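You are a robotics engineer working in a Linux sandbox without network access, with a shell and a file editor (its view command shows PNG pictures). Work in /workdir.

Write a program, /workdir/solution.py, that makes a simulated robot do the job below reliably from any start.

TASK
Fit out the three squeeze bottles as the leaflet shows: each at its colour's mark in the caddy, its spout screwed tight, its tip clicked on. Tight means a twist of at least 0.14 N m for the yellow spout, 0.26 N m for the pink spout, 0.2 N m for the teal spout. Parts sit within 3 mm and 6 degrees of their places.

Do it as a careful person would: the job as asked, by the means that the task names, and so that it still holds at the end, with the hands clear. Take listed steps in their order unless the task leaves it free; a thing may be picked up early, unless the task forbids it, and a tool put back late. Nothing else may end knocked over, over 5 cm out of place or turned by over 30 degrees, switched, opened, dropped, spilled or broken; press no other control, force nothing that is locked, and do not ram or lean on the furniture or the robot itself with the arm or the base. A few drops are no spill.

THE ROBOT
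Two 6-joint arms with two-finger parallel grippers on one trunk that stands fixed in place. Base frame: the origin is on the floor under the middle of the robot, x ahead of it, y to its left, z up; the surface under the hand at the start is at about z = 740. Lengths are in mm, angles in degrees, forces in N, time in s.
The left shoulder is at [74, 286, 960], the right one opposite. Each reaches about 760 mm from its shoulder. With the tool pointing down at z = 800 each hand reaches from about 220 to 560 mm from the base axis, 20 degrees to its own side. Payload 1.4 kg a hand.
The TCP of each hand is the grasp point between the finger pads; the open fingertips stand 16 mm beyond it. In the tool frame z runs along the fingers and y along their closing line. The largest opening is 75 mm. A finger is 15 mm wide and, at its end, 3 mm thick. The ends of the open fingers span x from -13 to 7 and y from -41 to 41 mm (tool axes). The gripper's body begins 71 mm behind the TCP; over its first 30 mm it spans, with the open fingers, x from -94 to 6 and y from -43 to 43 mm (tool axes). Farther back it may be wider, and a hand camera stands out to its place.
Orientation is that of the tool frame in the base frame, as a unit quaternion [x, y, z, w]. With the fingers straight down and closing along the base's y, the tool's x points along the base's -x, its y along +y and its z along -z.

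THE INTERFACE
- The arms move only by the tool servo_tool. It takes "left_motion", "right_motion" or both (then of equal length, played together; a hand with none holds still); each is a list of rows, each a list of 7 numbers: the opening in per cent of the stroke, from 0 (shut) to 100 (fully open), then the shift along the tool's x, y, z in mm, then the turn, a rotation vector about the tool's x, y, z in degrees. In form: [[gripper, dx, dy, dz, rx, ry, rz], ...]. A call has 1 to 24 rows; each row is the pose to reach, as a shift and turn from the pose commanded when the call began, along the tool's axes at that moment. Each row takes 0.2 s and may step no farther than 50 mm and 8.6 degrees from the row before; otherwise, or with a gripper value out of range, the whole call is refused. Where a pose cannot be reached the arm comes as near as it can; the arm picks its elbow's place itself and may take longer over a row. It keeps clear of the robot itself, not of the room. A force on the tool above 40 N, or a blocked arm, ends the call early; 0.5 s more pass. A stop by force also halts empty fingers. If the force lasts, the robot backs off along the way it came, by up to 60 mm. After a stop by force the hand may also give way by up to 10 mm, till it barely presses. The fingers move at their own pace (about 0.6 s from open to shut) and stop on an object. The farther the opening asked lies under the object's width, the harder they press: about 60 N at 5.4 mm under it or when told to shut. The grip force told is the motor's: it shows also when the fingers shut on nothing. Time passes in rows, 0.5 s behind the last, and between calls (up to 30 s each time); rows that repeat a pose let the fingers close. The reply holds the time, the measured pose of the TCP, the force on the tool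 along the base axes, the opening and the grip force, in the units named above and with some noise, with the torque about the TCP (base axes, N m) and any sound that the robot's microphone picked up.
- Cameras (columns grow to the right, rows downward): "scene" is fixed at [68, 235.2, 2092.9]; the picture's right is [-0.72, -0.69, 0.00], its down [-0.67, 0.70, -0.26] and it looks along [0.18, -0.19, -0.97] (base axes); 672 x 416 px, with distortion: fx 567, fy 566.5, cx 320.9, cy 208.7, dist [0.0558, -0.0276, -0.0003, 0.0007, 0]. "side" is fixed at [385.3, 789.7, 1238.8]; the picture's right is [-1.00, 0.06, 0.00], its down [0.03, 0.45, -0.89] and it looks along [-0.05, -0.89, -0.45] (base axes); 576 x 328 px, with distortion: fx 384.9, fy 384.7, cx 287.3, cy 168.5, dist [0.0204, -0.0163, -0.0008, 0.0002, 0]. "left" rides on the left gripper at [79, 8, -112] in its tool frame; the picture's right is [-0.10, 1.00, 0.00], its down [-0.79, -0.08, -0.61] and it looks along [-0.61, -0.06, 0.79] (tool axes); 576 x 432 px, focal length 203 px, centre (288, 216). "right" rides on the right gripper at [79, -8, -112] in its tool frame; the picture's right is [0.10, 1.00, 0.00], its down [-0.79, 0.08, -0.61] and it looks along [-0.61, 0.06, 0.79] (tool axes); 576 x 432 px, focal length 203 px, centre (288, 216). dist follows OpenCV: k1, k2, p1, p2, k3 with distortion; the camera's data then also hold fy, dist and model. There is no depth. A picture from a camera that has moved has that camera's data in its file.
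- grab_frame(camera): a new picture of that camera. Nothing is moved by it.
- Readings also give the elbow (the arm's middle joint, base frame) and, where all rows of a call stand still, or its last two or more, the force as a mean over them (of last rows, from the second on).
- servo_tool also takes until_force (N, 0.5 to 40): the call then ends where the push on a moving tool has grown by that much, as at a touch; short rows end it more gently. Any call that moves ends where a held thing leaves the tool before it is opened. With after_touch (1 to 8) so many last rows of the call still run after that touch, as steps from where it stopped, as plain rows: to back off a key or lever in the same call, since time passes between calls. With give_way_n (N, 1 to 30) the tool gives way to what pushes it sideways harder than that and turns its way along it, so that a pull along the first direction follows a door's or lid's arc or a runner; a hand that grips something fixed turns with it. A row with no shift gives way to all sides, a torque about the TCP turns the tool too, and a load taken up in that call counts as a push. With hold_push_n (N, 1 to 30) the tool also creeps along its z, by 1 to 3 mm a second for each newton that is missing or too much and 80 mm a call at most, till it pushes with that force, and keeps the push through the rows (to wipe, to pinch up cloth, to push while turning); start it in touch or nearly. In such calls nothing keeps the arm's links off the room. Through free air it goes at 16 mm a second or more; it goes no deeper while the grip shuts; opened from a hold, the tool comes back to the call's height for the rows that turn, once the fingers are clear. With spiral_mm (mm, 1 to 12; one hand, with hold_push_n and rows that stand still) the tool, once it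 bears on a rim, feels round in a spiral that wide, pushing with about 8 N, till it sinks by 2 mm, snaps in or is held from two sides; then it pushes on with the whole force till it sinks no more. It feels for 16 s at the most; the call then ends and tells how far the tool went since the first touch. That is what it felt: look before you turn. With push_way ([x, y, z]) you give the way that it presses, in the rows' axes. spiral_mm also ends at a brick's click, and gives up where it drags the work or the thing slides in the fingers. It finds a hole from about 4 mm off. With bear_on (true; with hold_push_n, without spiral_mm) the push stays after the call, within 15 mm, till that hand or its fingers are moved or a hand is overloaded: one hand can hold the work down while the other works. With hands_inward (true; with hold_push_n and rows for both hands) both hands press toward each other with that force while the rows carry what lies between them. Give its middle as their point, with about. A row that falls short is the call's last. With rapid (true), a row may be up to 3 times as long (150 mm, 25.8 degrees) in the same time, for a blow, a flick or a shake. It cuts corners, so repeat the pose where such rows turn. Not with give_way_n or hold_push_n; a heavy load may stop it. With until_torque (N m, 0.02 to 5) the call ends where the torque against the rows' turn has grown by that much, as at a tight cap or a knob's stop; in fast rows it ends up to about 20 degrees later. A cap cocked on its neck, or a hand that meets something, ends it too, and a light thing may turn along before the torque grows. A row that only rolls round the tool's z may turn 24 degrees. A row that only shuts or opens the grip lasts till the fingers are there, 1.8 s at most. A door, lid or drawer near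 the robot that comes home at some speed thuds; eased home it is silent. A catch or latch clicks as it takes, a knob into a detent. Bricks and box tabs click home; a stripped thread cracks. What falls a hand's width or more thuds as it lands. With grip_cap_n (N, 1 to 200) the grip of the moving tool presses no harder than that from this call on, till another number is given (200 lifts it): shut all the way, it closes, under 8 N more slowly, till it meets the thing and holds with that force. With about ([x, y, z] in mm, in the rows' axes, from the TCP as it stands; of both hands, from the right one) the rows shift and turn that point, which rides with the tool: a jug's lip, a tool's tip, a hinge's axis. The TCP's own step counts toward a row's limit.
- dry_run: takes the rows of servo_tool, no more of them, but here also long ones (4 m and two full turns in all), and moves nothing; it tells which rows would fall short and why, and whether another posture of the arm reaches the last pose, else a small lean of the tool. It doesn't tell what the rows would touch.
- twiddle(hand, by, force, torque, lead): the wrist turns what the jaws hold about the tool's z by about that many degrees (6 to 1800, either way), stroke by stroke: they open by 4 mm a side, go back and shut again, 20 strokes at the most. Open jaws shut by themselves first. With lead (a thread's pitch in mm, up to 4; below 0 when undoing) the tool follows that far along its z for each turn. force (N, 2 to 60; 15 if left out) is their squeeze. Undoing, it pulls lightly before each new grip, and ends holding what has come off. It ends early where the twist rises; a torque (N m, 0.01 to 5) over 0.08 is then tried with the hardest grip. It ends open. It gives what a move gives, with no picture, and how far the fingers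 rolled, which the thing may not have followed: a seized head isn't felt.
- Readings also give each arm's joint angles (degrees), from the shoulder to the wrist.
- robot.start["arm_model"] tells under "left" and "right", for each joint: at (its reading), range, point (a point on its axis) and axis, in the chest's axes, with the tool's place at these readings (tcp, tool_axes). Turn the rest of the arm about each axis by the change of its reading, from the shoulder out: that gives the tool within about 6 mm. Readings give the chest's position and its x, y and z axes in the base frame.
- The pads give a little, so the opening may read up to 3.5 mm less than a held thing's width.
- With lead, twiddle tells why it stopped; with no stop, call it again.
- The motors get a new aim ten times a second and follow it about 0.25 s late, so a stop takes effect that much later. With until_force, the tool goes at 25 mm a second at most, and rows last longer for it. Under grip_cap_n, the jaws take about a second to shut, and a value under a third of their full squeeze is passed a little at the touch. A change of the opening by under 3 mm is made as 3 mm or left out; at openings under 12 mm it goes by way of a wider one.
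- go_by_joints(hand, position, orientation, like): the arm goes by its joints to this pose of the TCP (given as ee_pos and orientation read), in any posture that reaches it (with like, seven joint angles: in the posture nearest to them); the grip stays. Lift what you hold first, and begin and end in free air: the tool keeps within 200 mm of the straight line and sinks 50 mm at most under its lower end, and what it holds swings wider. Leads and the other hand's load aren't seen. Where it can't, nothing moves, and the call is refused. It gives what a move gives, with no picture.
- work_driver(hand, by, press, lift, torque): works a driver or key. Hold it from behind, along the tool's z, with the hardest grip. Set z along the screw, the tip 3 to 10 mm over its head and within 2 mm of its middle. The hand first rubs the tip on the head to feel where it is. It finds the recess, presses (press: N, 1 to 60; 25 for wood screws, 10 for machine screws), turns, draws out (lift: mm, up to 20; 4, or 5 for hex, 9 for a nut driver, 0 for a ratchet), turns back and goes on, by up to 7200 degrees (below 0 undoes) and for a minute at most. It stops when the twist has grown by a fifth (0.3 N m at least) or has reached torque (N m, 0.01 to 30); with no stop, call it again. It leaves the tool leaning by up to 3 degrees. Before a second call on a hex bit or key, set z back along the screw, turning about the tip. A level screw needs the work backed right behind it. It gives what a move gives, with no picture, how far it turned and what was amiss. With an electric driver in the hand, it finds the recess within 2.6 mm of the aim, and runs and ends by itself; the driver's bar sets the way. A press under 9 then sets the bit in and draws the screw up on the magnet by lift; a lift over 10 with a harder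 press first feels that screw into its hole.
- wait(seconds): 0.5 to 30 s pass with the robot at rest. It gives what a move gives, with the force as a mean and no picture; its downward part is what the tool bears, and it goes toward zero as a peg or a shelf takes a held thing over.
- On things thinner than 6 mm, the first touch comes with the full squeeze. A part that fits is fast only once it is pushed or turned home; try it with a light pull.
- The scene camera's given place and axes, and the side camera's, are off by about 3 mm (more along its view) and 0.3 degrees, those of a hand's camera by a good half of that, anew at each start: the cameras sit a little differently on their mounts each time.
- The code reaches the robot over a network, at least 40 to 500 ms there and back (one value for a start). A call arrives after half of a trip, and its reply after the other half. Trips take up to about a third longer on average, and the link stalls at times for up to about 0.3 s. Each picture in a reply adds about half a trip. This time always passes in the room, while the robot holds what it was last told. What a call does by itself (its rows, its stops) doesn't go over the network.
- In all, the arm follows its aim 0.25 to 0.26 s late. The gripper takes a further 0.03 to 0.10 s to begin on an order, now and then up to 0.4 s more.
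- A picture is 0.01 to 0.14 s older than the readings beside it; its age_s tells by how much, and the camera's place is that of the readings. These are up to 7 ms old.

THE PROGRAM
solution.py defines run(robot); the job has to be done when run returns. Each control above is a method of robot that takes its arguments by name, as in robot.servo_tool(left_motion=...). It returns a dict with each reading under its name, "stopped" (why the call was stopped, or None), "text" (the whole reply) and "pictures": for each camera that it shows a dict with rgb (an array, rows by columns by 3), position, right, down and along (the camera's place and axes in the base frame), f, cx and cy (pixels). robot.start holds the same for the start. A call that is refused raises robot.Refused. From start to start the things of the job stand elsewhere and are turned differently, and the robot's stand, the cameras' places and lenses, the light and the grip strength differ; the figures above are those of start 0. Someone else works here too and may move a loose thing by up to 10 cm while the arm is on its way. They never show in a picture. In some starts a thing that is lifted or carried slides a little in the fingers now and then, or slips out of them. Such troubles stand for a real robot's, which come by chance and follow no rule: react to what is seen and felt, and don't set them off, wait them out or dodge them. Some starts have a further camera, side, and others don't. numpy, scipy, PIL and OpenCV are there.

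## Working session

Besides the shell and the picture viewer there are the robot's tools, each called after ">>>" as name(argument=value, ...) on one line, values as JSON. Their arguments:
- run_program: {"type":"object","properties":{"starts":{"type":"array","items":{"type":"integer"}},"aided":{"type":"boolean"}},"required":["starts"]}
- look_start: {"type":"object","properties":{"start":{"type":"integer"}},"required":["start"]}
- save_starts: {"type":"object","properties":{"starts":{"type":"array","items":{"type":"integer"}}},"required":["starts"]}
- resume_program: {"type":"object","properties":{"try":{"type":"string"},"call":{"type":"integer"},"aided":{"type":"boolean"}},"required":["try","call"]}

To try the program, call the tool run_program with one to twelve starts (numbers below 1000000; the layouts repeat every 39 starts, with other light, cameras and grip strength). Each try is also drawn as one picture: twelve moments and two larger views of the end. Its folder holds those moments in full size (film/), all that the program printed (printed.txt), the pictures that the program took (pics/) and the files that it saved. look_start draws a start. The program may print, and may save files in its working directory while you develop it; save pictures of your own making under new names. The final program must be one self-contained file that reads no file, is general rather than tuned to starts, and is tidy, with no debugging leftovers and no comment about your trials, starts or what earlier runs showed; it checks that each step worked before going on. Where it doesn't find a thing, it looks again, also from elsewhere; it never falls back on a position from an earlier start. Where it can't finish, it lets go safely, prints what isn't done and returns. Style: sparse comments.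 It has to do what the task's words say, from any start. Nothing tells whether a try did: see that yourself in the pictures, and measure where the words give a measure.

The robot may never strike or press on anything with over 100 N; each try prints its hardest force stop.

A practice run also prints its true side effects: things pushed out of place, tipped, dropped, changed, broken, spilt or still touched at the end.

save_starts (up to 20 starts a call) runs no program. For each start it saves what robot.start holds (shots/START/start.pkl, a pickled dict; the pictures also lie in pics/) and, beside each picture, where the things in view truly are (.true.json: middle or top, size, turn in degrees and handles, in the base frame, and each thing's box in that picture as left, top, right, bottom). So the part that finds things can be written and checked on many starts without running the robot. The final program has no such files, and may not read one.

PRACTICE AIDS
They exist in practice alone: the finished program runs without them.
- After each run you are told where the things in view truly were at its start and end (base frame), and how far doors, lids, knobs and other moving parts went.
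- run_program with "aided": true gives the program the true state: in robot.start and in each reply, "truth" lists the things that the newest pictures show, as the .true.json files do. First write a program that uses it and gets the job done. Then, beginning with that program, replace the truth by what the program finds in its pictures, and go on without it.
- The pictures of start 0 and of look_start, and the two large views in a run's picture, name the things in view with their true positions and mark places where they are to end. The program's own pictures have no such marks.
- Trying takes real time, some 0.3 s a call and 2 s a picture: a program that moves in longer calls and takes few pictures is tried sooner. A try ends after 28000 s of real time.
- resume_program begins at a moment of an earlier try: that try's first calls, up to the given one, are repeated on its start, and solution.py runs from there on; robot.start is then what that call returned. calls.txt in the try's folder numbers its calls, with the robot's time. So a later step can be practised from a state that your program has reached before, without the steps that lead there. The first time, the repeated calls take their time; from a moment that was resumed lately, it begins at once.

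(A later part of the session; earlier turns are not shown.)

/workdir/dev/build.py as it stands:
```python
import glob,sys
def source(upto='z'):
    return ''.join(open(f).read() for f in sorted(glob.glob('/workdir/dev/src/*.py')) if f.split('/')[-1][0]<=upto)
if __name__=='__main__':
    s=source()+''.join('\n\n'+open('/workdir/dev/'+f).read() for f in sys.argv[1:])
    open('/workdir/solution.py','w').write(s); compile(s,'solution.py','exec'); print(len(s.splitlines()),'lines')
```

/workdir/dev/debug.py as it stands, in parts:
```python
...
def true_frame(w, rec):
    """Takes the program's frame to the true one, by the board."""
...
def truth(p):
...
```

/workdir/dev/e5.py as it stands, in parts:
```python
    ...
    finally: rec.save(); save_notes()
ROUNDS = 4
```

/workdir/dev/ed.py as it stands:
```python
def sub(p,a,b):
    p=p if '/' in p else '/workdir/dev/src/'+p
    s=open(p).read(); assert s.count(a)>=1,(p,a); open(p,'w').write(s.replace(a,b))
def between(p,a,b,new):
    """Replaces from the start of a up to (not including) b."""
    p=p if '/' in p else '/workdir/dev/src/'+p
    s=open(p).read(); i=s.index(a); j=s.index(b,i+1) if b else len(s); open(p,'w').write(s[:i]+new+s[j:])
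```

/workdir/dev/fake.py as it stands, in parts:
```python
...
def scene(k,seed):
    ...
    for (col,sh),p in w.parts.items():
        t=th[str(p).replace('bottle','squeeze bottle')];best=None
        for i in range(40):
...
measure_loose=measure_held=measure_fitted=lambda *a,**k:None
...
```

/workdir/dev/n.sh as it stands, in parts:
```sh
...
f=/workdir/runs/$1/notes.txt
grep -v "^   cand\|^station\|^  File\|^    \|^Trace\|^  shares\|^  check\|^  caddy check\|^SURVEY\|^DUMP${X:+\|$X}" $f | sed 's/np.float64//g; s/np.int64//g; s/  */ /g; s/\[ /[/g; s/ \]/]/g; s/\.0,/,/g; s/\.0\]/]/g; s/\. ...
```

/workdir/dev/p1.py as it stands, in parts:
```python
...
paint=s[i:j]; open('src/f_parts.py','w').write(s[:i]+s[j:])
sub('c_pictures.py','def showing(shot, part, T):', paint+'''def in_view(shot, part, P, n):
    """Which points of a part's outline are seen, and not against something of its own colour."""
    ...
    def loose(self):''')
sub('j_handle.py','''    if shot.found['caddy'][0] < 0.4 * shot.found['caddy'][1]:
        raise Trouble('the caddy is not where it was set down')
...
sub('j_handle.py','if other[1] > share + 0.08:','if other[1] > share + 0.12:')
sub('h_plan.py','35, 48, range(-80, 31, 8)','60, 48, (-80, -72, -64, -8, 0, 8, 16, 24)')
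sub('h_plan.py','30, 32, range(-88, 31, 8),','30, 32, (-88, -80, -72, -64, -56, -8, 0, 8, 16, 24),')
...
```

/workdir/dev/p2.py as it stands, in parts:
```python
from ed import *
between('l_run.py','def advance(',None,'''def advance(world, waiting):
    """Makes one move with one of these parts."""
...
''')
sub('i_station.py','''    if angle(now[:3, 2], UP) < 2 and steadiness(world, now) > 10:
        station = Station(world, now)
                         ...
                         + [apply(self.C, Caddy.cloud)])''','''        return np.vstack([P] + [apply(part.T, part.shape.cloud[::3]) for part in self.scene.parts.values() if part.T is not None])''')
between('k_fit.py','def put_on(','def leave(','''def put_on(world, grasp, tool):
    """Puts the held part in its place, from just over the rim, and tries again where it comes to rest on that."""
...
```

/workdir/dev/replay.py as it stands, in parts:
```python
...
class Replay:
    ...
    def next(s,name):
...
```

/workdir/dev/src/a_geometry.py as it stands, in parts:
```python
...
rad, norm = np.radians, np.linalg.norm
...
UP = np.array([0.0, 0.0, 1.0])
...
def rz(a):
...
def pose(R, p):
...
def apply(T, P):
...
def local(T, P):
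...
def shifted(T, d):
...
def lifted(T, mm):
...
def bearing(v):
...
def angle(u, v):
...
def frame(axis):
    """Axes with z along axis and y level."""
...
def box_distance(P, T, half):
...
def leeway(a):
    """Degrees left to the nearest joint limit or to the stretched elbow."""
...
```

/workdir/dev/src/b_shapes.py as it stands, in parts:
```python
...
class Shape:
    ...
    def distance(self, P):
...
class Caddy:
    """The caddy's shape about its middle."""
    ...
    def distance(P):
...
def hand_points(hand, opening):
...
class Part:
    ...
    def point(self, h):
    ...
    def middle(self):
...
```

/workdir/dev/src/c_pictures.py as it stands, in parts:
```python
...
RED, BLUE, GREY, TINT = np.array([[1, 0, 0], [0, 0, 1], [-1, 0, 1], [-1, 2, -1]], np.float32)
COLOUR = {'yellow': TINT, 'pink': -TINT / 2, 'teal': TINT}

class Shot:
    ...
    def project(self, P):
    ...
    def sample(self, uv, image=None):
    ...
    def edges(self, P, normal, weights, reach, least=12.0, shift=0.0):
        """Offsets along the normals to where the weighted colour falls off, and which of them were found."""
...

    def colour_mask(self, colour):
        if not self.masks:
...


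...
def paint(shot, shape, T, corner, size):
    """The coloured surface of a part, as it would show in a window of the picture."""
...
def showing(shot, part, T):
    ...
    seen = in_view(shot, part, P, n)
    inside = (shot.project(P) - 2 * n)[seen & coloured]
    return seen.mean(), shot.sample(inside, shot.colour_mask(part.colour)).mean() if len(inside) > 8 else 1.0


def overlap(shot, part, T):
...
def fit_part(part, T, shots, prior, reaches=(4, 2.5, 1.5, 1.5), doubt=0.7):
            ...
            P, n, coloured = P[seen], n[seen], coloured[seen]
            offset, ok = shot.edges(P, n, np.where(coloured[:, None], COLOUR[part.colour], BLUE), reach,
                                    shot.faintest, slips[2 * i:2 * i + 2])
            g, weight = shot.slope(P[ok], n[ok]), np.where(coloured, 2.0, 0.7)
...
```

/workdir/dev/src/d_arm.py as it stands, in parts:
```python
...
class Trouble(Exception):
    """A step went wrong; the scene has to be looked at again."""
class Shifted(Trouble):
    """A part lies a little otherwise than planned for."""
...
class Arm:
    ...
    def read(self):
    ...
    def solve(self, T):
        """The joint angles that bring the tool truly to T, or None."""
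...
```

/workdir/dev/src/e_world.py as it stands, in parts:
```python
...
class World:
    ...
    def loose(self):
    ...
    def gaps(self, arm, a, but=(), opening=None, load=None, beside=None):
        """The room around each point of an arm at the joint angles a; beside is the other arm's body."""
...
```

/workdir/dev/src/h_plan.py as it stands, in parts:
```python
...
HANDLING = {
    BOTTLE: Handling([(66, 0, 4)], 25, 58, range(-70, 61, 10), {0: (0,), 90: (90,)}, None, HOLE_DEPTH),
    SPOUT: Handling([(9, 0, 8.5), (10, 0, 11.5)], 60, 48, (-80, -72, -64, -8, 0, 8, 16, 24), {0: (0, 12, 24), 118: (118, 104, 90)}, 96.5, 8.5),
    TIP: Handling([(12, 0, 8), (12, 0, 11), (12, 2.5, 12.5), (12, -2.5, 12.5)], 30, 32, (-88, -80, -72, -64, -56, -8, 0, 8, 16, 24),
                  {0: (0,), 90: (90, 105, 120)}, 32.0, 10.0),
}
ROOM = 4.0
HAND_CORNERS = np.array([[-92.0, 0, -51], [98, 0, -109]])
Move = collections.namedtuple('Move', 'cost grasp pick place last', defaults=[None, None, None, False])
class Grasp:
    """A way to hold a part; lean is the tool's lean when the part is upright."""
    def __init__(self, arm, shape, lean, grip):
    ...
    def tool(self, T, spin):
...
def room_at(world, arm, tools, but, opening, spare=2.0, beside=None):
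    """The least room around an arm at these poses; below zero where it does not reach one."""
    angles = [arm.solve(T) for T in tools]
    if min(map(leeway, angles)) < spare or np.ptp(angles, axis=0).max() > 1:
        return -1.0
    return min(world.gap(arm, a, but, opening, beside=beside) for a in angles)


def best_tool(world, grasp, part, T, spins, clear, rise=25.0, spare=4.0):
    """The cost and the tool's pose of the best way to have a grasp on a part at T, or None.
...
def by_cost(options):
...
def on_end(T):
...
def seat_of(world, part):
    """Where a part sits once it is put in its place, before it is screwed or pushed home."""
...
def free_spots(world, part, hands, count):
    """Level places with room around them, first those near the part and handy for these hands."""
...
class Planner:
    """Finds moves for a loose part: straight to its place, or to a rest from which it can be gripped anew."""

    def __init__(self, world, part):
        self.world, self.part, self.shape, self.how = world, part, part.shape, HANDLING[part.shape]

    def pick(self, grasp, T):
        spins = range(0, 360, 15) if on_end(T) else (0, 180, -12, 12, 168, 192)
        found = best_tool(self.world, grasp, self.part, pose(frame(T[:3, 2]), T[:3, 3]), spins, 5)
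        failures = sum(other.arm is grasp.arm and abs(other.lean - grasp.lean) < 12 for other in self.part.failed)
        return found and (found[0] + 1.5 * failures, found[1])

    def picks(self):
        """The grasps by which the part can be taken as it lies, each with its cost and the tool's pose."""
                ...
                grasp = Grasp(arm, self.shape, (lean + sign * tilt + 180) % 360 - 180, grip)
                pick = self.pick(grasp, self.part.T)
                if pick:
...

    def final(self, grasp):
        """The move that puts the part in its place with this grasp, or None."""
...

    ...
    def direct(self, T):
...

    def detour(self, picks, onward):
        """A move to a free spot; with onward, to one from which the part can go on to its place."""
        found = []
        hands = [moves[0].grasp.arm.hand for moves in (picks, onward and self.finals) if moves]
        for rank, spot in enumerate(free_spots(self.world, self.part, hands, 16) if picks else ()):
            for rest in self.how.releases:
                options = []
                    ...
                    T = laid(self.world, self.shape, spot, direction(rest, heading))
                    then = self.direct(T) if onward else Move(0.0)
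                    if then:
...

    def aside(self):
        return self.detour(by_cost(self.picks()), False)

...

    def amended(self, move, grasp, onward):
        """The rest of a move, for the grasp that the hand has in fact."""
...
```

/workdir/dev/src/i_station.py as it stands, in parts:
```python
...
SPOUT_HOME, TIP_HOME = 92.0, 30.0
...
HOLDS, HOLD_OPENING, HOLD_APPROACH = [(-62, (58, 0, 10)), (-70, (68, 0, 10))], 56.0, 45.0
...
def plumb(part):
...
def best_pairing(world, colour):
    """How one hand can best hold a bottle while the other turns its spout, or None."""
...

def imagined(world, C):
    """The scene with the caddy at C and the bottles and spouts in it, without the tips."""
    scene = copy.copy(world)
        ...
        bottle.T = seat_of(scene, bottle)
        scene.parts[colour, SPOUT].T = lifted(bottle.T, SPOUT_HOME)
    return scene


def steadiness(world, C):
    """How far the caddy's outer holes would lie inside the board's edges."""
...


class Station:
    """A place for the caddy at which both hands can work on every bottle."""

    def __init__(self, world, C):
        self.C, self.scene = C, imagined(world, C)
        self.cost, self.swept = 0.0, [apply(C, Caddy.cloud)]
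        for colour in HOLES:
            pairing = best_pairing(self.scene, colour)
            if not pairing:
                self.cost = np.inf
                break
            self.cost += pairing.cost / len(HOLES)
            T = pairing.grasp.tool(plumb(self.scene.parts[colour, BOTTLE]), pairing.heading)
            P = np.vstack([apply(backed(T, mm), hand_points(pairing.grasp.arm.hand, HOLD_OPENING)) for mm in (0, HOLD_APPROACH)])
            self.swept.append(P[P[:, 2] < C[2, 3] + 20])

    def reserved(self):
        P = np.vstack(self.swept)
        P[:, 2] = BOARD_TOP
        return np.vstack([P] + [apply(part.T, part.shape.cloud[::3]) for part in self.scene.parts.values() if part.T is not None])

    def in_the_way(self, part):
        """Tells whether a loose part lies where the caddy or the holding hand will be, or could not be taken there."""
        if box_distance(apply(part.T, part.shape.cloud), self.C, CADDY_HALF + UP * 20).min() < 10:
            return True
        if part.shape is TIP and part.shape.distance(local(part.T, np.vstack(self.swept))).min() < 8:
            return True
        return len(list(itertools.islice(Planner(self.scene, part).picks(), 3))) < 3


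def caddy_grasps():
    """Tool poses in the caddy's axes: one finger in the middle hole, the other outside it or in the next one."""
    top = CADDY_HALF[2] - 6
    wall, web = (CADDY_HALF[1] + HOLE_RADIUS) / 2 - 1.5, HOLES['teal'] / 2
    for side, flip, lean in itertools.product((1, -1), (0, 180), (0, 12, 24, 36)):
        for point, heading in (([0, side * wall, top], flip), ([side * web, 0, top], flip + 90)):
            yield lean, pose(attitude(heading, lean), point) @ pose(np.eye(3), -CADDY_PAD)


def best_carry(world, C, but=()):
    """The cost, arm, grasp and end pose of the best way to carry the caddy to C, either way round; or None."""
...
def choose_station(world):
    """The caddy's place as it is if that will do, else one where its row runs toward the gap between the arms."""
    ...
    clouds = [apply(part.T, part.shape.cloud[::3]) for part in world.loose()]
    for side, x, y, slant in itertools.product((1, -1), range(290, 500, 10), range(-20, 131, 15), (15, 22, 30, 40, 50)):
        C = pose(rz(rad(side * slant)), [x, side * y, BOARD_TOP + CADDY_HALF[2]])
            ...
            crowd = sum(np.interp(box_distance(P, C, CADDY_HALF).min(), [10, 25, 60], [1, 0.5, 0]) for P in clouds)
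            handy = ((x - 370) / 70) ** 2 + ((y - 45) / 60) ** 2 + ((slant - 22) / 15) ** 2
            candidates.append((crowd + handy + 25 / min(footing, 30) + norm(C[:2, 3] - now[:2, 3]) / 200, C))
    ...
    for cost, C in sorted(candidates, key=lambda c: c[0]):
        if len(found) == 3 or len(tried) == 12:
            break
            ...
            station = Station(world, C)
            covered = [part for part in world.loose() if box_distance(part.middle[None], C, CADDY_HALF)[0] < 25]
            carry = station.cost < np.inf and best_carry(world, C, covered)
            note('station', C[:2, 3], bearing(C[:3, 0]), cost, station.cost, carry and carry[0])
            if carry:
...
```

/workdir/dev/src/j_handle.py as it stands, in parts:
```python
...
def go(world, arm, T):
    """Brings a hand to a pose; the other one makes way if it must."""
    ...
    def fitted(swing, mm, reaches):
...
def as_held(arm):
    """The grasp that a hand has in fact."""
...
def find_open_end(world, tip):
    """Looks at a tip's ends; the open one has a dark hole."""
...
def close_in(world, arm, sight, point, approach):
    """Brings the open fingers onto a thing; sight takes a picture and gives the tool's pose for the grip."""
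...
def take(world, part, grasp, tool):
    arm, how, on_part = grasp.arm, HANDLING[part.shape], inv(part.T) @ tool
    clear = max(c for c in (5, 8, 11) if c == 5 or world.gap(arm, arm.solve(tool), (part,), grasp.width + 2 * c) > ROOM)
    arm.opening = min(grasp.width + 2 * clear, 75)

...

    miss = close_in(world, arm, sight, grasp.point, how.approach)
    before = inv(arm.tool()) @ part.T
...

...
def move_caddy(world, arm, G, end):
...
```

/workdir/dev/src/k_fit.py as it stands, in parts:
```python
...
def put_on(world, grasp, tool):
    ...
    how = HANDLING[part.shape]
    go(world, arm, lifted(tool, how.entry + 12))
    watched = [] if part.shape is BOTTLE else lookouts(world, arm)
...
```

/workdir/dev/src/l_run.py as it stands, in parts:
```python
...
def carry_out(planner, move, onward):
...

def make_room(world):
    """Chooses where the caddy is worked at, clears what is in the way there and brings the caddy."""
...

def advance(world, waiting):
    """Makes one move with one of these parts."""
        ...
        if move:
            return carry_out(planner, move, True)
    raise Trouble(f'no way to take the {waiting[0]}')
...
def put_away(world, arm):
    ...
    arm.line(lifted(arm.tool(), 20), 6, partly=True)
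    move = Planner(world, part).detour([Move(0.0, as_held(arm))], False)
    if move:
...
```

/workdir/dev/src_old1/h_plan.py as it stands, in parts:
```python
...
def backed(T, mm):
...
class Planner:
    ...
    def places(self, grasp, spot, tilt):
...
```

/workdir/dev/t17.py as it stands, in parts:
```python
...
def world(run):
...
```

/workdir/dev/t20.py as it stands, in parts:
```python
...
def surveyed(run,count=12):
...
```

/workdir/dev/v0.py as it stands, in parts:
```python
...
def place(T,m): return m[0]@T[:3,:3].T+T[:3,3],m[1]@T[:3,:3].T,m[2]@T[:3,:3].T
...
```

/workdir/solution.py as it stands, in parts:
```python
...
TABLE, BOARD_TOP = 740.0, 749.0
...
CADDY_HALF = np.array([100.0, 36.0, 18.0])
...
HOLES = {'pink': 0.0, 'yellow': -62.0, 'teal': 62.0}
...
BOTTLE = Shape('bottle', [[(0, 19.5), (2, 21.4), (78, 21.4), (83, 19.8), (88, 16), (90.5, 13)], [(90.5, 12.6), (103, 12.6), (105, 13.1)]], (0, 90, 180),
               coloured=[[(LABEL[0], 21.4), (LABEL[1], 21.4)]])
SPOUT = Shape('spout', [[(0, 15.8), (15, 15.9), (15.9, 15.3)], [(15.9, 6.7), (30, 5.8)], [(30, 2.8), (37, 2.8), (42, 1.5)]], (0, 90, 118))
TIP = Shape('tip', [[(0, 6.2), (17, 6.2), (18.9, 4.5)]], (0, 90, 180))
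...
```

```bash
cd /workdir/dev; cat > t34.py <<'EOF'
from fake import *
for k,c in (4,'pink'),(5,'pink'),(7,'pink'),(36,'teal'),(3,'teal'):
    w,rng=scene(k,0);p=w.parts[c,TIP];pk=list(Planner(w,p).picks())
    print(k,p.middle,p.tilt,bearing(p.axis),'picks',' '.join(sorted({m.grasp.arm.hand[0]+str(round(m.grasp.lean)) for m in pk})))
    d={str(q):round(q.shape.distance(local(q.T,p.middle[None]))[0]) for q in w.parts.values() if q is not p};d['caddy']=round(Caddy.distance(local(w.places['caddy'],p.middle[None]))[0])
    print('   near',{a:b for a,b in d.items() if b<70},'board',local(w.places['board'],p.middle))
    if not pk:
      for arm in w.arms.values():
        out=[]
        for lean in range(-36,49,12):
            best=(-99,)
            for sign,spin,grip in itertools.product((1,-1),(0,180) if not on_end(p.T) else range(0,360,30),HANDLING[TIP].grips):
                g=Grasp(arm,TIP,(lean+sign*p.tilt+180)%360-180,grip);T=g.tool(pose(frame(p.axis),p.T[:3,3]),spin);a=arm.solve(T)
                if leeway(a)>4 and T[2,2]<-.4:
                    G=w.gaps(arm,a,(p,),g.width+10);best=max(best,(round(G.min(),1),int(G.argmin()),round(leeway(a))))
            out.append((lean,*map(float,best)))
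        print('   ',arm.hand,out)
print(len(hand_points('left',20)),len(FINGER_CLOUD))
EOF
python t34.py
```

```text
4 [254.  -26.  746.2] 90.0 -71.31556548510939 picks 
   near {} board [ -72.07 -111.27    1.7 ]
    left [(-36, -99.0), (-24, -3.0, 15.0, 8.0), (-12, -3.4, 15.0, 29.0), (0, -2.0, 2.0, 49.0), (12, -2.7, 23.0, 67.0), (24, -2.5, 23.0, 52.0), (36, -2.3, 31.0, 39.0), (48, -2.7, 31.0, 28.0)]
    right [(-36, -4.0, 102.0, 11.0), (-24, -3.0, 15.0, 8.0), (-12, -2.7, 291.0, 42.0), (0, -2.0, 152.0, 54.0), (12, -3.4, 161.0, 55.0), (24, -3.0, 161.0, 47.0), (36, -3.4, 168.0, 41.0), (48, -3.2, 169.0, 36.0)]
5 [304.   10.  746.2] 90.0 147.05035395119953 picks 
   near {} board [ -50.  -111.     1.7]
    left [(-36, -99.0), (-24, -99.0), (-12, 1.8, 6.0, 25.0), (0, 1.2, 7.0, 44.0), (12, 0.7, 7.0, 63.0), (24, -2.8, 477.0, 52.0), (36, -16.4, 477.0, 39.0), (48, -23.7, 477.0, 28.0)]
    right [(-36, -11.0, 288.0, 34.0), (-24, -3.2, 121.0, 41.0), (-12, 1.8, 6.0, 45.0), (0, 1.2, 169.0, 29.0), (12, 1.8, 168.0, 23.0), (24, 1.0, 168.0, 17.0), (36, 0.1, 167.0, 9.0), (48, -32.4, 477.0, 14.0)]
7 [248.   151.   749.45] 180.0 1.8955096436069012 picks 
   near {'teal tip': 23} board [ -53.35 -113.08    4.95]
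    left [(-36, -3.8, 53.0, 32.0), (-24, -1.2, 161.0, 16.0), (-12, 1.2, 145.0, 43.0), (0, 2.4, 471.0, 42.0), (12, -1.0, 478.0, 29.0), (24, -1.2, 31.0, 31.0), (36, -0.8, 31.0, 20.0), (48, -0.9, 23.0, 15.0)]
    right [(-36, -9.8, 289.0, 26.0), (-24, -5.7, 121.0, 30.0), (-12, 1.1, 188.0, 31.0), (0, 2.4, 462.0, 27.0), (12, -1.0, 153.0, 39.0), (24, -0.2, 169.0, 51.0), (36, 0.8, 167.0, 25.0), (48, -1.1, 169.0, 58.0)]
36 [375.   -6.  755.2] 90.0 88.57870006040065 picks 
   near {'caddy': 23} board [-34.  -90.   10.7]
    left [(-36, -99.0), (-24, -99.0), (-12, 2.5, 71.0, 16.0), (0, 2.0, 65.0, 34.0), (12, 1.5, 65.0, 48.0), (24, 1.0, 65.0, 62.0), (36, -0.5, 75.0, 60.0), (48, 0.2, 65.0, 50.0)]
    right [(-36, -99.0), (-24, -99.0), (-12, 0.3, 199.0, 18.0), (0, 0.6, 199.0, 36.0), (12, 1.9, 199.0, 50.0), (24, 2.2, 213.0, 65.0), (36, 1.6, 213.0, 60.0), (48, -3.3, 479.0, 50.0)]
3 [357. 114. 750.] 127.00000000000001 57.50600926934828 picks 
   near {'pink tip': 56} board [ -54.  -108.     5.5]
    left [(-36, -2.8, 15.0, 45.0), (-24, -2.3, 141.0, 47.0), (-12, -1.5, 141.0, 41.0), (0, -0.5, 141.0, 36.0), (12, -1.5, 169.0, 30.0), (24, -2.3, 169.0, 23.0), (36, -2.8, 169.0, 15.0), (48, -3.0, 169.0, 6.0)]
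    right [(-36, -99.0), (-24, -99.0), (-12, -99.0), (0, -99.0), (12, -1.5, 169.0, 24.0), (24, -2.3, 169.0, 51.0), (36, -2.8, 169.0, 70.0), (48, -3.0, 169.0, 62.0)]
506 138
```

```bash
cd /workdir/dev; cat > t35.py <<'EOF'
from fake import *
w,rng=scene(34,0);print(w.places['leaflet'][:3,3],w.places['board'][:3,3])
x=int(sys.argv[1])
for y in 0,60,120:
    print(x,y,[(s,round(float(Station(w,pose(rz(rad(s)),[x,y,767])).cost),1)) for s in (0,15,30,45,60,75,90,110,135,160)],flush=True)
EOF
(python t35.py 440 > out/a.txt; python t35.py 400 >> out/a.txt) & (python t35.py 465 > out/b.txt; python t35.py 490 >> out/b.txt); wait; cat out/a.txt out/b.txt | tr -d '(),'
```

```text
[753. -96. 740.] [513.  -96.  744.5]
440 0 [0 5.0 15 5.4 30 5.3 45 inf 60 6.2 75 4.2 90 inf 110 4.4 135 4.7 160 4.4]
440 60 [0 5.1 15 4.5 30 4.5 45 inf 60 3.9 75 3.8 90 inf 110 5.3 135 6.0 160 6.0]
440 120 [0 inf 15 inf 30 inf 45 inf 60 inf 75 inf 90 inf 110 inf 135 inf 160 6.0]
[753. -96. 740.] [513.  -96.  744.5]
400 0 [0 5.3 15 4.3 30 4.6 45 inf 60 inf 75 inf 90 inf 110 inf 135 inf 160 4.1]
400 60 [0 4.2 15 4.0 30 4.0 45 4.7 60 inf 75 inf 90 inf 110 inf 135 inf 160 4.7]
400 120 [0 5.2 15 4.5 30 4.8 45 4.5 60 inf 75 inf 90 inf 110 inf 135 inf 160 5.1]
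[753. -96. 740.] [513.  -96.  744.5]
465 0 [0 5.1 15 4.9 30 5.4 45 inf 60 inf 75 4.8 90 inf 110 4.3 135 5.4 160 5.2]
465 60 [0 5.5 15 5.6 30 inf 45 inf 60 4.4 75 4.2 90 inf 110 5.4 135 6.7 160 5.5]
465 120 [0 inf 15 inf 30 inf 45 inf 60 inf 75 inf 90 inf 110 inf 135 inf 160 6.1]
[753. -96. 740.] [513.  -96.  744.5]
490 0 [0 5.7 15 5.7 30 inf 45 6.8 60 inf 75 5.9 90 inf 110 5.7 135 inf 160 inf]
490 60 [0 inf 15 inf 30 inf 45 inf 60 inf 75 5.5 90 inf 110 inf 135 inf 160 5.6]
490 120 [0 inf 15 inf 30 inf 45 inf 60 inf 75 inf 90 inf 110 inf 135 inf 160 inf]
```

```bash
cd /workdir/dev; cat > p3.py <<'EOF'
from ed import *
between('h_plan.py', "    def __init__(self, world, part):\n        self.world, self.part, self.shape", "        failures =", '''    def __init__(self, world, part):
        self.world, self.part, self.shape, self.how = world, part, part.shape, HANDLING[part.shape]

    def pick(self, grasp, T, clear=5.0):
        spins = range(0, 360, 15) if on_end(T) else (0, 180, -12, 12, 168, 192)
        found = best_tool(self.world, grasp, self.part, pose(frame(T[:3, 2]), T[:3, 3]), spins, clear)
''')
sub('h_plan.py', "    def picks(self):", "    def picks(self, clear=5.0):")
sub('h_plan.py', "pick = self.pick(grasp, self.part.T)", "pick = self.pick(grasp, self.part.T, clear)")
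between('h_plan.py', "    def aside(self):", "    def amended", '''    def way_out(self, onward):
        """A detour; for a part that is hemmed in, the fingers may have to brush it on their way down."""
        return next(filter(None, (self.detour(by_cost(self.picks(clear)), onward) for clear in CLEARANCES)), None)

    def next_move(self):
        return self.finals and (self.direct(self.part.T) or self.way_out(True))

''')
sub('h_plan.py', "ROOM = 4.0\n", "ROOM, CLEARANCES = 4.0, (5.0, 1.0, -3.0)\n")
between('j_handle.py', "    clear = max(c for c in (5, 8, 11)", "    miss = close_in(world, arm, sight, grasp.point, how.approach)", '''
    def room(clear, shift):
        return room_at(world, arm, [part.T @ shifted(on_part, shift * on_part[:3, 1])], (part,), grasp.width + 2 * clear, 0.5)

    clear, shift = max(itertools.product((3, 5, 8, 11), (0, 1.5, -1.5, 3, -3)),
                       key=lambda o: min(room(*o), ROOM) + min(o[0] - abs(o[1]), 3) / 2 + o[0] / 50 - abs(o[1]) / 20)
    arm.opening, least = min(grasp.width + 2 * clear, 75), min(room(clear, shift) - 2, 0.5)

    def sight(shot):
        if shot:
            measure_loose(world, shot, part)
            if room(clear, shift) < least:
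                raise Shifted(f'the {part} lies otherwise than it seemed')
        return part.T @ shifted(on_part, shift * on_part[:3, 1])

''')
sub('h_plan.py', "        return -1.0\n    return min(world.gap", "        return -np.inf\n    return min(world.gap")
sub('h_plan.py', "; below zero where it does not reach one", "; minus infinity where it does not reach one")
between('i_station.py', "    def in_the_way", "def caddy_grasps", '''    def covers(self, part):
        return box_distance(apply(part.T, part.shape.cloud), self.C, CADDY_HALF + UP * 20).min() < 6

    def in_the_way(self, part):
        """Tells whether a loose part lies where the caddy or the holding hand will be, or could hardly be taken there."""
        if self.covers(part) or part.shape is TIP and part.shape.distance(local(part.T, np.vstack(self.swept))).min() < 8:
            return True
        ways = set()
        for move in Planner(self.scene, part).picks(7.0):
            ways.add((move.grasp.arm, move.grasp.lean))
            if len(ways) == 3:
                return False
        return True


''')
sub('i_station.py', "        scene.parts[colour, SPOUT].T = lifted(bottle.T, SPOUT_HOME)\n", "        scene.parts[colour, SPOUT].T = lifted(bottle.T, SPOUT_HOME)\n        if tips:\n            scene.parts[colour, TIP].T = lifted(bottle.T, SPOUT_HOME + TIP_HOME)\n")
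sub('i_station.py', '''def imagined(world, C):
    """The scene with the caddy at C and the bottles and spouts in it, without the tips."""''', '''def imagined(world, C, tips):
    """The scene with the caddy at C, the bottles and spouts in it, and nothing loose."""''')
sub('i_station.py', "self.C, self.scene = C, imagined(world, C)", "self.C, self.scene, bare = C, imagined(world, C, True), imagined(world, C, False)")
sub('i_station.py', "best_pairing(self.scene, colour)", "best_pairing(bare, colour)")
sub('i_station.py', "(15, 22, 30, 40, 50)", "(15, 22, 30, 70)")
sub('i_station.py', "((slant - 22) / 15) ** 2", "min(((slant - 22) / 15) ** 2, 2)")
sub('i_station.py', "len(tried) == 12", "len(tried) == 20")
sub('i_station.py', '''            covered = [part for part in world.loose() if box_distance(part.middle[None], C, CADDY_HALF)[0] < 25]
            carry = station.cost < np.inf and best_carry(world, C, covered)
''', '''            covered = [part for part in world.loose() if station.covers(part)]
            movable = all(any(Planner(world, part).picks(CLEARANCES[-1])) and part.moves < 4 for part in covered)
            carry = station.cost < np.inf and movable and best_carry(world, C, covered)
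''')
between('l_run.py', 'def make_room', 'def advance', '''def clear_away(world, station):
    world.reserved = station.reserved()
    for _ in range(12):
        blockers = (Planner(world, part) for part in world.loose() if part.moves < 4 and station.in_the_way(part))
        planner, move = next(((planner, move) for planner in blockers if (move := planner.way_out(False))), (None, None))
        if not move:
            break
        carry_out(planner, move, False)


def make_room(world):
    """Chooses where the caddy is worked at, clears what is in the way there and brings the caddy."""
    for _ in range(4):
        station = world.station = world.station or choose_station(world)
        stays = world.fitted() or np.abs(station.C - world.places['caddy']).max() < 0.01 or station.reached
        clear_away(world, station)
        if stays:
            station.reached = True
            return
        world.station = None
        carry = not any(map(station.covers, world.loose())) and best_carry(world, station.C)
        if carry:
            move_caddy(world, *carry[1:])
    raise Trouble('the caddy cannot be brought to where both hands can work')


''')
sub('i_station.py', "self.cost, self.swept = 0.0, [apply(C, Caddy.cloud)]", "self.cost, self.swept, self.reached = 0.0, [apply(C, Caddy.cloud)], C is world.places['caddy']")
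sub('l_run.py', "        stays = world.fitted() or np.abs(station.C - world.places['caddy']).max() < 0.01 or station.reached\n", "")
sub('l_run.py', "        if stays:\n            station.reached = True\n", "        if station.reached:\n")
sub('k_fit.py', "    go(world, arm, lifted(tool, how.entry + 12))", "    go(world, arm, lifted(tool, how.entry + 12))")
EOF
python p3.py; (timeout 570 python fake.py 0 1 3 4 5 36 37 > out/a.txt 2>&1 & timeout 570 python fake.py 0 34 0 7 17 15 31 > out/b.txt 2>&1; wait); cat out/a.txt out/b.txt | sed 's/np.float64//; s/array//' | cut -c1-250
```

```text
1 FAIL no way to take the teal tip cpu 60 rows 4659 pics 144 (([409,  55, 767]), 22, (3.5)) pt yt yt yt yt pbL-40 ybL-10 tbL0 ps psL8 ysR-64 tsL-64 pt ptR-56 yt ytR-56 []
3 FAIL no way to take the teal tip cpu 49 rows 4651 pics 133 (([450,  39, 767]), -158, (4.3)) yt yt pb pbL-40 ybL20 tbL-10 psR-72 ysR-64 ts tsL-64 ptL-56 yt ytL-56 []
4 FAIL no way to take the pink tip cpu 50 rows 4301 pics 119 (([443, -59, 767]), 99, (3.7)) yt pbL0 ybR-20 tbL60 ps psL-64 ysR-64 tsR-64 yt ytR-56 ttR-64 []
5 ok cpu 51 rows 4871 pics 143 (([400,  40, 767]), -158, (4.2)) pt tt pbL60 ybL10 tb tbR-60 psR-64 ys ysL8 tsR-64 ptL-56 ytL-72 tt ttL-56 []
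36 ok cpu 48 rows 4907 pics 147 (([450, -24, 767]), 158, (4.5)) pt tt tt tt tt pbL20 ybL30 tbL0 psL-64 ysR-64 tsR-64 ptL-64 yt ytL-56 tt ttR-56 []
37 ok cpu 63 rows 5437 pics 175 (([400, -39, 767]), 158, (3.7)) pt pt pt pt yt tt tt tt tt pbL10 ybL20 tbL0 psR-64 ysR-72 tsL-64 yt ytR-56 pt ptL-56 tt ttR-56 []
34 FAIL no place for the caddy lets both hands work cpu 23 rows 0 pics 0 None  []
0 ok cpu 81 rows 5367 pics 169 (([390, -24, 767]), -30, (3.9)) yt tt tt tt tt pb pbL-50 ybL0 tbL20 psL-72 ys ysR0 ts tsR8 pt ptR-56 yt ytL-56 tt ttL-56 []
7 ok cpu 56 rows 4507 pics 129 (([370,  55, 767]), -158, (4.0)) pt yt pbL0 ybL0 tbL-20 psL-72 ysL-64 tsR-64 ptL-56 ytR-72 tt ttR-56 []
17 ok cpu 53 rows 4746 pics 140 (([380,  70, 767]), -158, (3.5)) ps pt yt tt pbL0 ybL0 tbL-10 psL0 ysL-64 tsR-64 pt ptL-56 ytR24 ttL0 []
15 FAIL no way to take the yellow tip cpu 65 rows 4570 pics 142 (([379,  54, 767]), -158, (3.7)) tt tt tt tt pbL0 ybL0 tbL-20 psL-64 ysR-72 ts tsR0 pt ptL-56 tt ttR-64 []
31 ok cpu 45 rows 5340 pics 156 (([370,  55, 767]), -158, (4.0)) yt yt yt yt pb pbR-50 ybL0 tbL0 psR-64 ysR-64 ts tsR-8 pt ptR-56 tt ttR-56 yt ytR-56 []
```

```bash
cd /workdir/dev; cat > p3.py <<'EOF'
from ed import *
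between('i_station.py', 'def imagined', 'def steadiness', '''def imagined(world, C, shape):
    """The scene with the caddy at C, with all parts up to this kind in their places, and nothing loose."""
    scene = copy.copy(world)
    scene.places = dict(world.places, caddy=C)
    scene.parts = {key: Part(*key) for key in world.parts}
    for colour in HOLES:
        foot = seat_of(scene, scene.parts[colour, BOTTLE])
        for kind, height in list(zip(HANDLING, (0, SPOUT_HOME, SPOUT_HOME + TIP_HOME)))[:list(HANDLING).index(shape) + 1]:
            scene.parts[colour, kind].T = lifted(foot, height)
    return scene


''')
between('i_station.py', 'class Station', 'def caddy_grasps', '''class Station:
    """A place for the caddy at which both hands can work on every bottle."""

    def __init__(self, world, C):
        self.C, self.reached, self.cost = C, C is world.places['caddy'], 0.0
        self.scenes = {shape: imagined(world, C, shape) for shape in HANDLING}
        self.swept = apply(C, Caddy.cloud)
        for colour in HOLES:
            pairing = best_pairing(self.scenes[SPOUT], colour)
            if not pairing:
                self.cost = np.inf
                break
            self.cost += pairing.cost / len(HOLES)
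            T = pairing.grasp.tool(plumb(self.scenes[SPOUT].parts[colour, BOTTLE]), pairing.heading)
            P = np.vstack([apply(backed(T, mm), hand_points(pairing.grasp.arm.hand, HOLD_OPENING)) for mm in (0, HOLD_APPROACH)])
            self.swept = np.vstack([self.swept, P[P[:, 2] < C[2, 3] + 20]])

    def reserved(self):
        standing = [apply(part.T, part.shape.cloud[::3]) for part in self.scenes[SPOUT].parts.values() if part.T is not None]
        return np.vstack([self.swept * [1, 1, 0] + UP * BOARD_TOP] + standing)

    def planner(self, part):
        """A planner for the time when it is this part's turn."""
        scene = self.scenes[part.shape]
        return Planner(scene, scene.parts[part.colour, part.shape])

    def covers(self, part):
        return box_distance(apply(part.T, part.shape.cloud), self.C, CADDY_HALF + UP * 20).min() < 6

    def in_the_way(self, part):
        """Tells whether a loose part lies where the holding hand will be, or could hardly be taken in its turn."""
        if part.shape is TIP and part.shape.distance(local(part.T, self.swept)).min() < 8:
            return True
        ways = set()
        for move in self.planner(part).picks(part.T, 7.0):
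            ways.add((move.grasp.arm, move.grasp.lean))
            if len(ways) == 3:
                return False
        return True


''')
between('h_plan.py', "    def picks(self", "    def final(self", '''    def picks(self, T, clear):
        """The grasps by which the part can be taken as it lies at T, each with its cost and the tool's pose."""
        tilt = angle(T[:3, 2], UP)
        leans = sorted(np.arange(-48, 61, 12 if on_end(T) else 6), key=abs)
        for lean, sign, grip, arm in itertools.product(leans, (1, -1), self.how.grips, self.world.arms.values()):
            if sign > 0 or not on_end(T):
                grasp = Grasp(arm, self.shape, (lean + sign * tilt + 180) % 360 - 180, grip)
                pick = self.pick(grasp, T, clear)
                if pick:
                    yield Move(pick[0], grasp, pick[1])

''')
between('h_plan.py', "    def detour(self", "            for rest in self.how.releases:", '''    def detour(self, picks, onward):
        """A move to a free spot; with the planner onward, to one from which that can bring the part to its place."""
        found = []
        hands = [moves[0].grasp.arm.hand for moves in (picks, onward and onward.finals) if moves]
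        for rank, spot in enumerate(free_spots(self.world, self.part, hands, 16) if picks else ()):
''')
sub('h_plan.py', "then = self.direct(T) if onward", "then = onward.direct(T) if onward")
between('h_plan.py', "    def way_out", "# -----", '''    def way_out(self, onward):
        """A detour; for a part that is hemmed in, the fingers may have to brush it on their way down."""
        for clear in CLEARANCES:
            picks = by_cost(self.picks(self.part.T, clear))
            move = self.detour(picks, onward) or len(picks) < 40 and self.detour(picks, None)
            if move:
                return move
        return None

    def next_move(self):
        return self.finals and (self.direct(self.part.T) or self.way_out(self))

    def amended(self, move, grasp, onward):
        """The rest of a move, for the grasp that the hand has in fact."""
        if abs((grasp.lean - move.grasp.lean + 180) % 360 - 180) < 6:
            return move
        fits = onward is self and np.abs(np.subtract(self.how.leans, grasp.lean)).min() < 6
        held = [Move(0.0, grasp)]
        return fits and self.final(grasp) or self.detour(held, onward) or self.detour(held, None)


''')
sub('h_plan.py', "self.detour(picks, onward) or len(picks) < 40 and self.detour(picks, None)", "self.detour(picks, onward) or self.detour(picks, None)")
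sub('i_station.py', "picks(CLEARANCES[-1])", "picks(part.T, CLEARANCES[-1])")
between('l_run.py', 'def clear_away', 'def make_room', '''def clear_away(world, station):
    """Sets aside what is in the way at a station."""
    world.reserved = station.reserved()
    for part in world.loose() * 2:
        if part.moves < 4 and station.covers(part) or part.moves < 2 and station.in_the_way(part):
            if not part.ends_known:
                find_open_end(world, part)
            planner, onward = Planner(world, part), station.planner(part)
            move = planner.way_out(onward)
            if move:
                carry_out(planner, move, onward)


''')
sub('l_run.py', "return carry_out(planner, move, True)", "return carry_out(planner, move, planner)")
sub('l_run.py', "as_held(arm))], False)", "as_held(arm))], None)")
EOF
python p3.py; grep station out/f0_34.txt | cut -c1-100 | head -20 | tr '\n' ';'; sed -i 's/list(Planner(w,p).picks())/list(Planner(w,p).picks(p.T,-3))/; s/g.width+10/g.width-6/; s/^for k,c in .*/for k,c in (4,"pink"),(1,"teal"),(3,"teal"),(15,"yellow"):/' t34.py; python t34.py
```

```text
station [490. -25.] -30.00 7.45 inf False;station [490. -55.] -22.00 7.47 inf False;station [490. -70.] -30.00 7.64 inf False;station [490. -85.] -22.00 7.88 inf False;station [490. -10.] -22.00 8.00 inf False;station [490. -40.] -15.00 8.02 inf False;station [ 490. -100.] -30.00 8.21 inf False;station [490. -70.] -15.00 8.24 inf False;station [490.   5.] -30.00 8.25 inf False;station [ 490. -115.] -22.00 8.38 inf False;station [490.  70.] 22.00 8.41 inf False;station [ 490. -100.] -15.00 8.44 inf False;station [490.  55.] 30.00 8.70 inf False;station [490.  20.] -22.00 8.70 5.61 None;station [490.  85.] 30.00 8.79 inf False;station [490.  40.] 22.00 8.88 inf False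;station [470. -40.] -70.00 8.90 4.17 None;station [460. -70.] -70.00 8.98 inf False;station [ 490. -130.] -30.00 9.01 inf False;station [490.  10.] 22.00 9.14 inf False;4 [254.  -26.  746.2] 90.0 -71.31556548510939 picks 
   near {} board [ -72.07 -111.27    1.7 ]
    left [(-36, -99.0), (-24, -0.2, 33.0, 8.0), (-12, 2.4, 33.0, 29.0), (0, 2.9, 7.0, 49.0), (12, 2.7, 7.0, 66.0), (24, 2.4, 27.0, 51.0), (36, 1.2, 27.0, 39.0), (48, 3.3, 15.0, 28.0)]
    right [(-36, -4.0, 102.0, 11.0), (-24, -0.2, 33.0, 7.0), (-12, -1.2, 291.0, 42.0), (0, 2.9, 169.0, 53.0), (12, 3.2, 168.0, 56.0), (24, 2.7, 177.0, 47.0), (36, 1.2, 177.0, 41.0), (48, 0.6, 177.0, 36.0)]
1 [305.   98.  746.2] 90.0 9.921280767504612 picks 
   near {} board [ -38.  -110.     1.7]
    left [(-36, -4.0, 102.0, 16.0), (-24, -0.2, 32.0, 31.0), (-12, 1.9, 144.0, 44.0), (0, 1.5, 145.0, 56.0), (12, 0.9, 145.0, 50.0), (24, -19.5, 483.0, 42.0), (36, -35.6, 483.0, 34.0), (48, -44.1, 483.0, 29.0)]
    right [(-36, -99.0), (-24, -99.0), (-12, -99.0), (0, 1.5, 145.0, 27.0), (12, 0.9, 145.0, 46.0), (24, -16.8, 483.0, 59.0), (36, -32.8, 483.0, 58.0), (48, -41.4, 483.0, 48.0)]
3 [357. 114. 750.] 127.00000000000001 57.50600926934828 picks 
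   near {'pink tip': 56} board [ -54.  -108.     5.5]
    left [(-36, 0.6, 23.0, 45.0), (-24, 0.9, 23.0, 47.0), (-12, 0.6, 31.0, 41.0), (0, -0.5, 145.0, 35.0), (12, 0.6, 153.0, 30.0), (24, 0.9, 161.0, 23.0), (36, 0.6, 161.0, 15.0), (48, 0.7, 161.0, 6.0)]
    right [(-36, -99.0), (-24, -99.0), (-12, -99.0), (0, -99.0), (12, 0.6, 153.0, 24.0), (24, 0.9, 161.0, 51.0), (36, 0.6, 161.0, 70.0), (48, 0.7, 161.0, 62.0)]
15 [256. -17. 750.] 56.0 -8.66236053953693 picks 
   near {'pink spout': 51, 'teal tip': 46} board [  77.  -109.     5.5]
    left [(-36, -9.1, 291.0, 4.0), (-24, 3.0, 7.0, 22.0), (-12, 2.4, 7.0, 36.0), (0, 2.6, 7.0, 50.0), (12, -15.6, 479.0, 62.0), (24, -42.4, 479.0, 57.0), (36, -67.0, 479.0, 49.0), (48, -86.2, 477.0, 43.0)]
    right [(-36, -6.1, 288.0, 20.0), (-24, 3.0, 7.0, 32.0), (-12, 2.4, 7.0, 43.0), (0, 2.6, 7.0, 52.0), (12, -3.2, 293.0, 4.0), (24, -42.4, 479.0, 50.0), (36, -69.4, 479.0, 45.0), (48, -86.2, 477.0, 39.0)]
506 138Traceback (most recent call last):
  File "/workdir/dev/p3.py", line 76, in <module>
    between('h_plan.py', "    def way_out", "# -----", '''    def way_out(self, onward):
    ~~~~~~~^^^^^^^^^^^^^^^^^^^^^^^^^^^^^^^^^^^^^^^^^^^^^^^^^^^^^^^^^^^^^^^^^^^^^^^^^^^^^
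            """A detour; for a part that is hemmed in, the fingers may have to brush it on their way down."""
            ^^^^^^^^^^^^^^^^^^^^^^^^^^^^^^^^^^^^^^^^^^^^^^^^^^^^^^^^^^^^^^^^^^^^^^^^^^^^^^^^^^^^^^^^^^^^^^^^^
    ...<18 lines>...
    
    
    ''')
    ^^^^
  File "/workdir/dev/ed.py", line 7, in between
    s=open(p).read(); i=s.index(a); j=s.index(b,i+1) if b else len(s); open(p,'w').write(s[:i]+new+s[j:])
                                      ~~~~~~~^^^^^^^
ValueError: substring not found
```

```bash
cd /workdir/dev; python - <<'EOF'
s=open('p3.py').read()
s='from ed import *\n'+s[s.index('''between('h_plan.py', "    def way_out"'''):].replace('"# -----"','None',1)
s+='''
between('h_plan.py', "    found, opening = [], grasp.width + 2 * clear", "            found.append", """    found, opening = [], grasp.width + 2 * max(clear, 1.5)
    brush = FINGERTIPS * max(1.5 - clear, 0) * (grasp.point[2] > 10)
    for cost, a, tool in sorted(options, key=lambda o: o[0]):
        if len(found) == 4 or any(cost + 0.25 > other for other, _ in found):
            break
        others = backed(tool, HANDLING[grasp.shape].approach), lifted(tool, rise)
        if (world.gaps(arm, a, (part,), opening) + brush).min() > ROOM and room_at(world, arm, others, (part,), opening) > ROOM:
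""")
sub('h_plan.py', "(5.0, 1.0, -3.0)", "(5.0, 1.5, -1.5, -4.5)")
sub('h_plan.py', "HAND_CORNERS =", "FINGERTIPS = np.r_[hand_points('left', 0)[:, 2] > 4, np.zeros(len(BALL_RADII) - 3)]\\nHAND_CORNERS =")
sub('h_plan.py', "The open fingers stand clear by so many millimetres a side, and", "The open fingers stand clear by so many millimetres a side (their tips may brush things by what that lacks), and")
'''
exec(s)
EOF
tail -5 src/h_plan.py | cat -A | tail -3 | cut -c1-80; head -3 src/i_station.py; (timeout 570 python fake.py 0 1 3 4 15 36 37 > out/a.txt 2>&1 & timeout 570 python fake.py 0 0 31 8 9 10 11 > out/b.txt 2>&1; wait); cat out/a.txt out/b.txt | sed 's/np.float64//; s/array//' | cut -c1-250
```

```text
        return fits and self.final(grasp) or self.detour(held, onward) or self.d
$
$


# ---------------------------------------------------------------- planning the work at the caddy
1 ok cpu 36 rows 4550 pics 135 (([409,  55, 767]), 22, (3.5)) pt yt tt pbL-40 ybL-10 tbL0 ps psL8 ysR-64 tsL-64 ptR-56 ytL-56 ttL-56 []
3 ok cpu 23 rows 4789 pics 138 (([450,  39, 767]), -158, (4.3)) yt tt pb pbL-40 ybL20 tbL-10 psR-72 ysR-64 ts tsL-64 ptL-56 ytL-56 ttL-56 []
4 ok cpu 24 rows 4686 pics 126 (([443, -59, 767]), 99, (3.7)) pt yt pbL0 ybR-20 tbL60 ps psL-64 ysR-64 tsR-64 ptL-56 ytL-56 ttR-64 ['HIT left -1.86 release']
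15 ok cpu 29 rows 4627 pics 137 (([379,  54, 767]), -158, (3.7)) yt tt pbL0 ybL0 tbL-20 psL-64 ysR-72 ts tsR0 pt ptL-56 ytL8 ttR-56 []
36 ok cpu 30 rows 4537 pics 130 (([450, -24, 767]), 158, (4.5)) pt tt pbL20 ybL30 tbL0 psL-64 ysR-64 tsR-64 ptR-56 yt ytL-56 ttR-56 []
37 ok cpu 45 rows 4472 pics 130 (([400, -39, 767]), 158, (3.7)) pt yt tt pbL10 ybL20 tbL0 psR-64 ysR-72 tsL-64 ptR-56 ytL-56 ttR-56 ['HIT left -2.01 go']
0 ok cpu 72 rows 4732 pics 146 (([390, -24, 767]), -30, (3.9)) yt tt pb pbL-50 ybL0 tbL20 psL-72 ys ysL-64 ts tsR8 pt ptR-56 ytL-56 ttR-56 []
31 ok cpu 64 rows 5000 pics 140 (([370,  55, 767]), -158, (4.0)) yt pb pbR-50 ybL0 tbL0 psR-64 ysR-64 ts tsR-8 pt ptR-56 ytL-56 tt ttR-56 []
8 ok cpu 43 rows 4594 pics 128 (([468, -70, 767]), -76, (5.5)) yt pb pbR-40 ybL0 tbR40 ps psR8 ysR-72 ts tsR8 ptL-56 ytR16 ttR-56 []
9 ok cpu 53 rows 4815 pics 140 (([439,  39, 767]), -158, (4.8)) yt tt pbL0 ybL10 tbL-10 psR-64 ys ysL16 ts tsL8 pt ptR-56 ytR-64 ttL-56 []
10 ok cpu 40 rows 4510 pics 130 (([380,   9, 767]), 22, (4.2)) yt tt pbL0 ybL-10 tbL0 ps psL8 ysR-64 tsL-64 ptR-64 ytR-56 ttR-56 []
11 ok cpu 25 rows 4765 pics 135 (([380, -55, 767]), -30, (3.7)) pt tt pbL10 ybL0 tbL20 ps psR0 ys ysL-64 tsR-64 ptR-64 ytL-64 ttL-56 []
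```

```bash
cd /workdir/dev; ls ../runs | grep -E "^0(1[5-9]|2[01])" | tr '\n' ' '; cat > t36.py <<'EOF'
from t20 import *
import replay
errs={};shares={}
for run in sys.argv[1:]:
    R,w,shots,sure,t=surveyed(run);G=true_frame(w,R)
    for p in w.parts.values():
        t=R.truth.get(str(p).replace('bottle','squeeze bottle'))
        if p.T is None or not t: print(run,p,'missing',end='; ');continue
        e=norm(apply(G,p.middle)-t['centre']);errs.setdefault(str(p),[]).append((e,p.score,min(abs(p.tilt-t['tilt']),abs(180-p.tilt-t['tilt']))))
print()
for k,v in errs.items(): v=np.array(v);print(k,'err %.2f %.1f score %.2f %.2f tilt %.1f'%(v[:,0].mean(),v[:,0].max(),v[:,1].mean(),v[:,1].min(),v[:,2].max()))
EOF
cp -r src /tmp/src_before
python t36.py 021_start{0,2,12,16,18,33} > out/a.txt
cat > p3.py <<'EOF'
from ed import *
sub('c_pictures.py', "COLOUR = {'yellow': TINT, 'pink': -TINT / 2, 'teal': TINT}", "COLOUR = {'yellow': np.array([0.8, 0.59, 0.08]), 'pink': np.array([0.88, 0.2, 0.42]), 'teal': np.array([0.12, 0.66, 0.72])}")
sub('c_pictures.py', '''    def colour_mask(self, colour):''', '''    def against(self, colour, uv):
        """Weights that bring out a colour and are blind to what lies at these pixels, in light or shade."""
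        behind = self.sample(uv) + 10 if len(uv) else np.zeros((0, 3))
        behind /= norm(behind, axis=1, keepdims=True)
        weights = COLOUR[colour] - behind * (behind @ COLOUR[colour])[:, None]
        return weights * np.minimum(0.7 / (weights ** 2).sum(1, keepdims=True).clip(0.01), 2.45 / norm(weights, axis=1, keepdims=True).clip(0.1))

    def colour_mask(self, colour):''')
sub('c_pictures.py', '''            offset, ok = shot.edges(P, n, np.where(coloured[:, None], COLOUR[part.colour], BLUE), reach,
                                    shot.faintest, slips[2 * i:2 * i + 2])''', '''            slip = slips[2 * i:2 * i + 2]
            contrast = shot.against(part.colour, shot.project(P) + slip + (reach + 1) * n)
            offset, ok = shot.edges(P, n, np.where(coloured[:, None], contrast, BLUE), reach, shot.faintest, slip)''')
sub('c_pictures.py', '''    inside = (shot.project(P) - 2 * n)[seen & coloured]
''', '''    inside = (shot.project(P) - 2 * n)[seen & coloured]
    if len(inside):
        inside = inside[shot.sample(inside, cv2.erode(paint(shot, part.shape, T, 0, shot.size), np.ones((3, 3)))) > 0]
''')
EOF
python p3.py; python t36.py 021_start{0,2,12,16,18,33} > out/b.txt; paste out/a.txt out/b.txt
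```

```text
015_start7 016_start7 017_start7 018_start17 018_start33 019_start0 019_start16 019_start2 019_start33 020_start0 020_start16 020_start2 021_start0 021_start12 021_start16 021_start18 021_start2 021_start33 	
pink bottle err 1.37 2.8 score 0.68 0.60 tilt 0.2	pink bottle err 1.41 2.9 score 0.72 0.62 tilt 0.2
yellow bottle err 1.35 2.8 score 0.59 0.54 tilt 8.4	yellow bottle err 1.06 2.0 score 0.66 0.62 tilt 0.2
teal bottle err 1.43 2.8 score 0.66 0.58 tilt 0.4	teal bottle err 1.39 2.9 score 0.64 0.55 tilt 0.4
pink spout err 1.09 1.6 score 0.76 0.72 tilt 0.3	pink spout err 1.09 1.6 score 0.76 0.71 tilt 0.3
yellow spout err 2.12 3.9 score 0.72 0.65 tilt 0.5	yellow spout err 1.92 3.8 score 0.72 0.68 tilt 0.4
teal spout err 1.19 1.9 score 0.65 0.62 tilt 0.4	teal spout err 1.08 1.8 score 0.65 0.63 tilt 0.6
pink tip err 0.86 1.5 score 0.72 0.66 tilt 7.8	pink tip err 0.92 1.9 score 0.74 0.67 tilt 9.1
yellow tip err 0.76 1.1 score 0.59 0.53 tilt 2.0	yellow tip err 0.75 1.0 score 0.67 0.61 tilt 1.9
teal tip err 0.95 2.1 score 0.68 0.64 tilt 0.1	teal tip err 0.99 1.6 score 0.68 0.64 tilt 0.1
```

```bash
cd /workdir/dev; sed -i 's/ROUNDS = 4/ROUNDS = 5/' e5.py; python build.py debug.py e5.py
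```

```text
2572 lines
```

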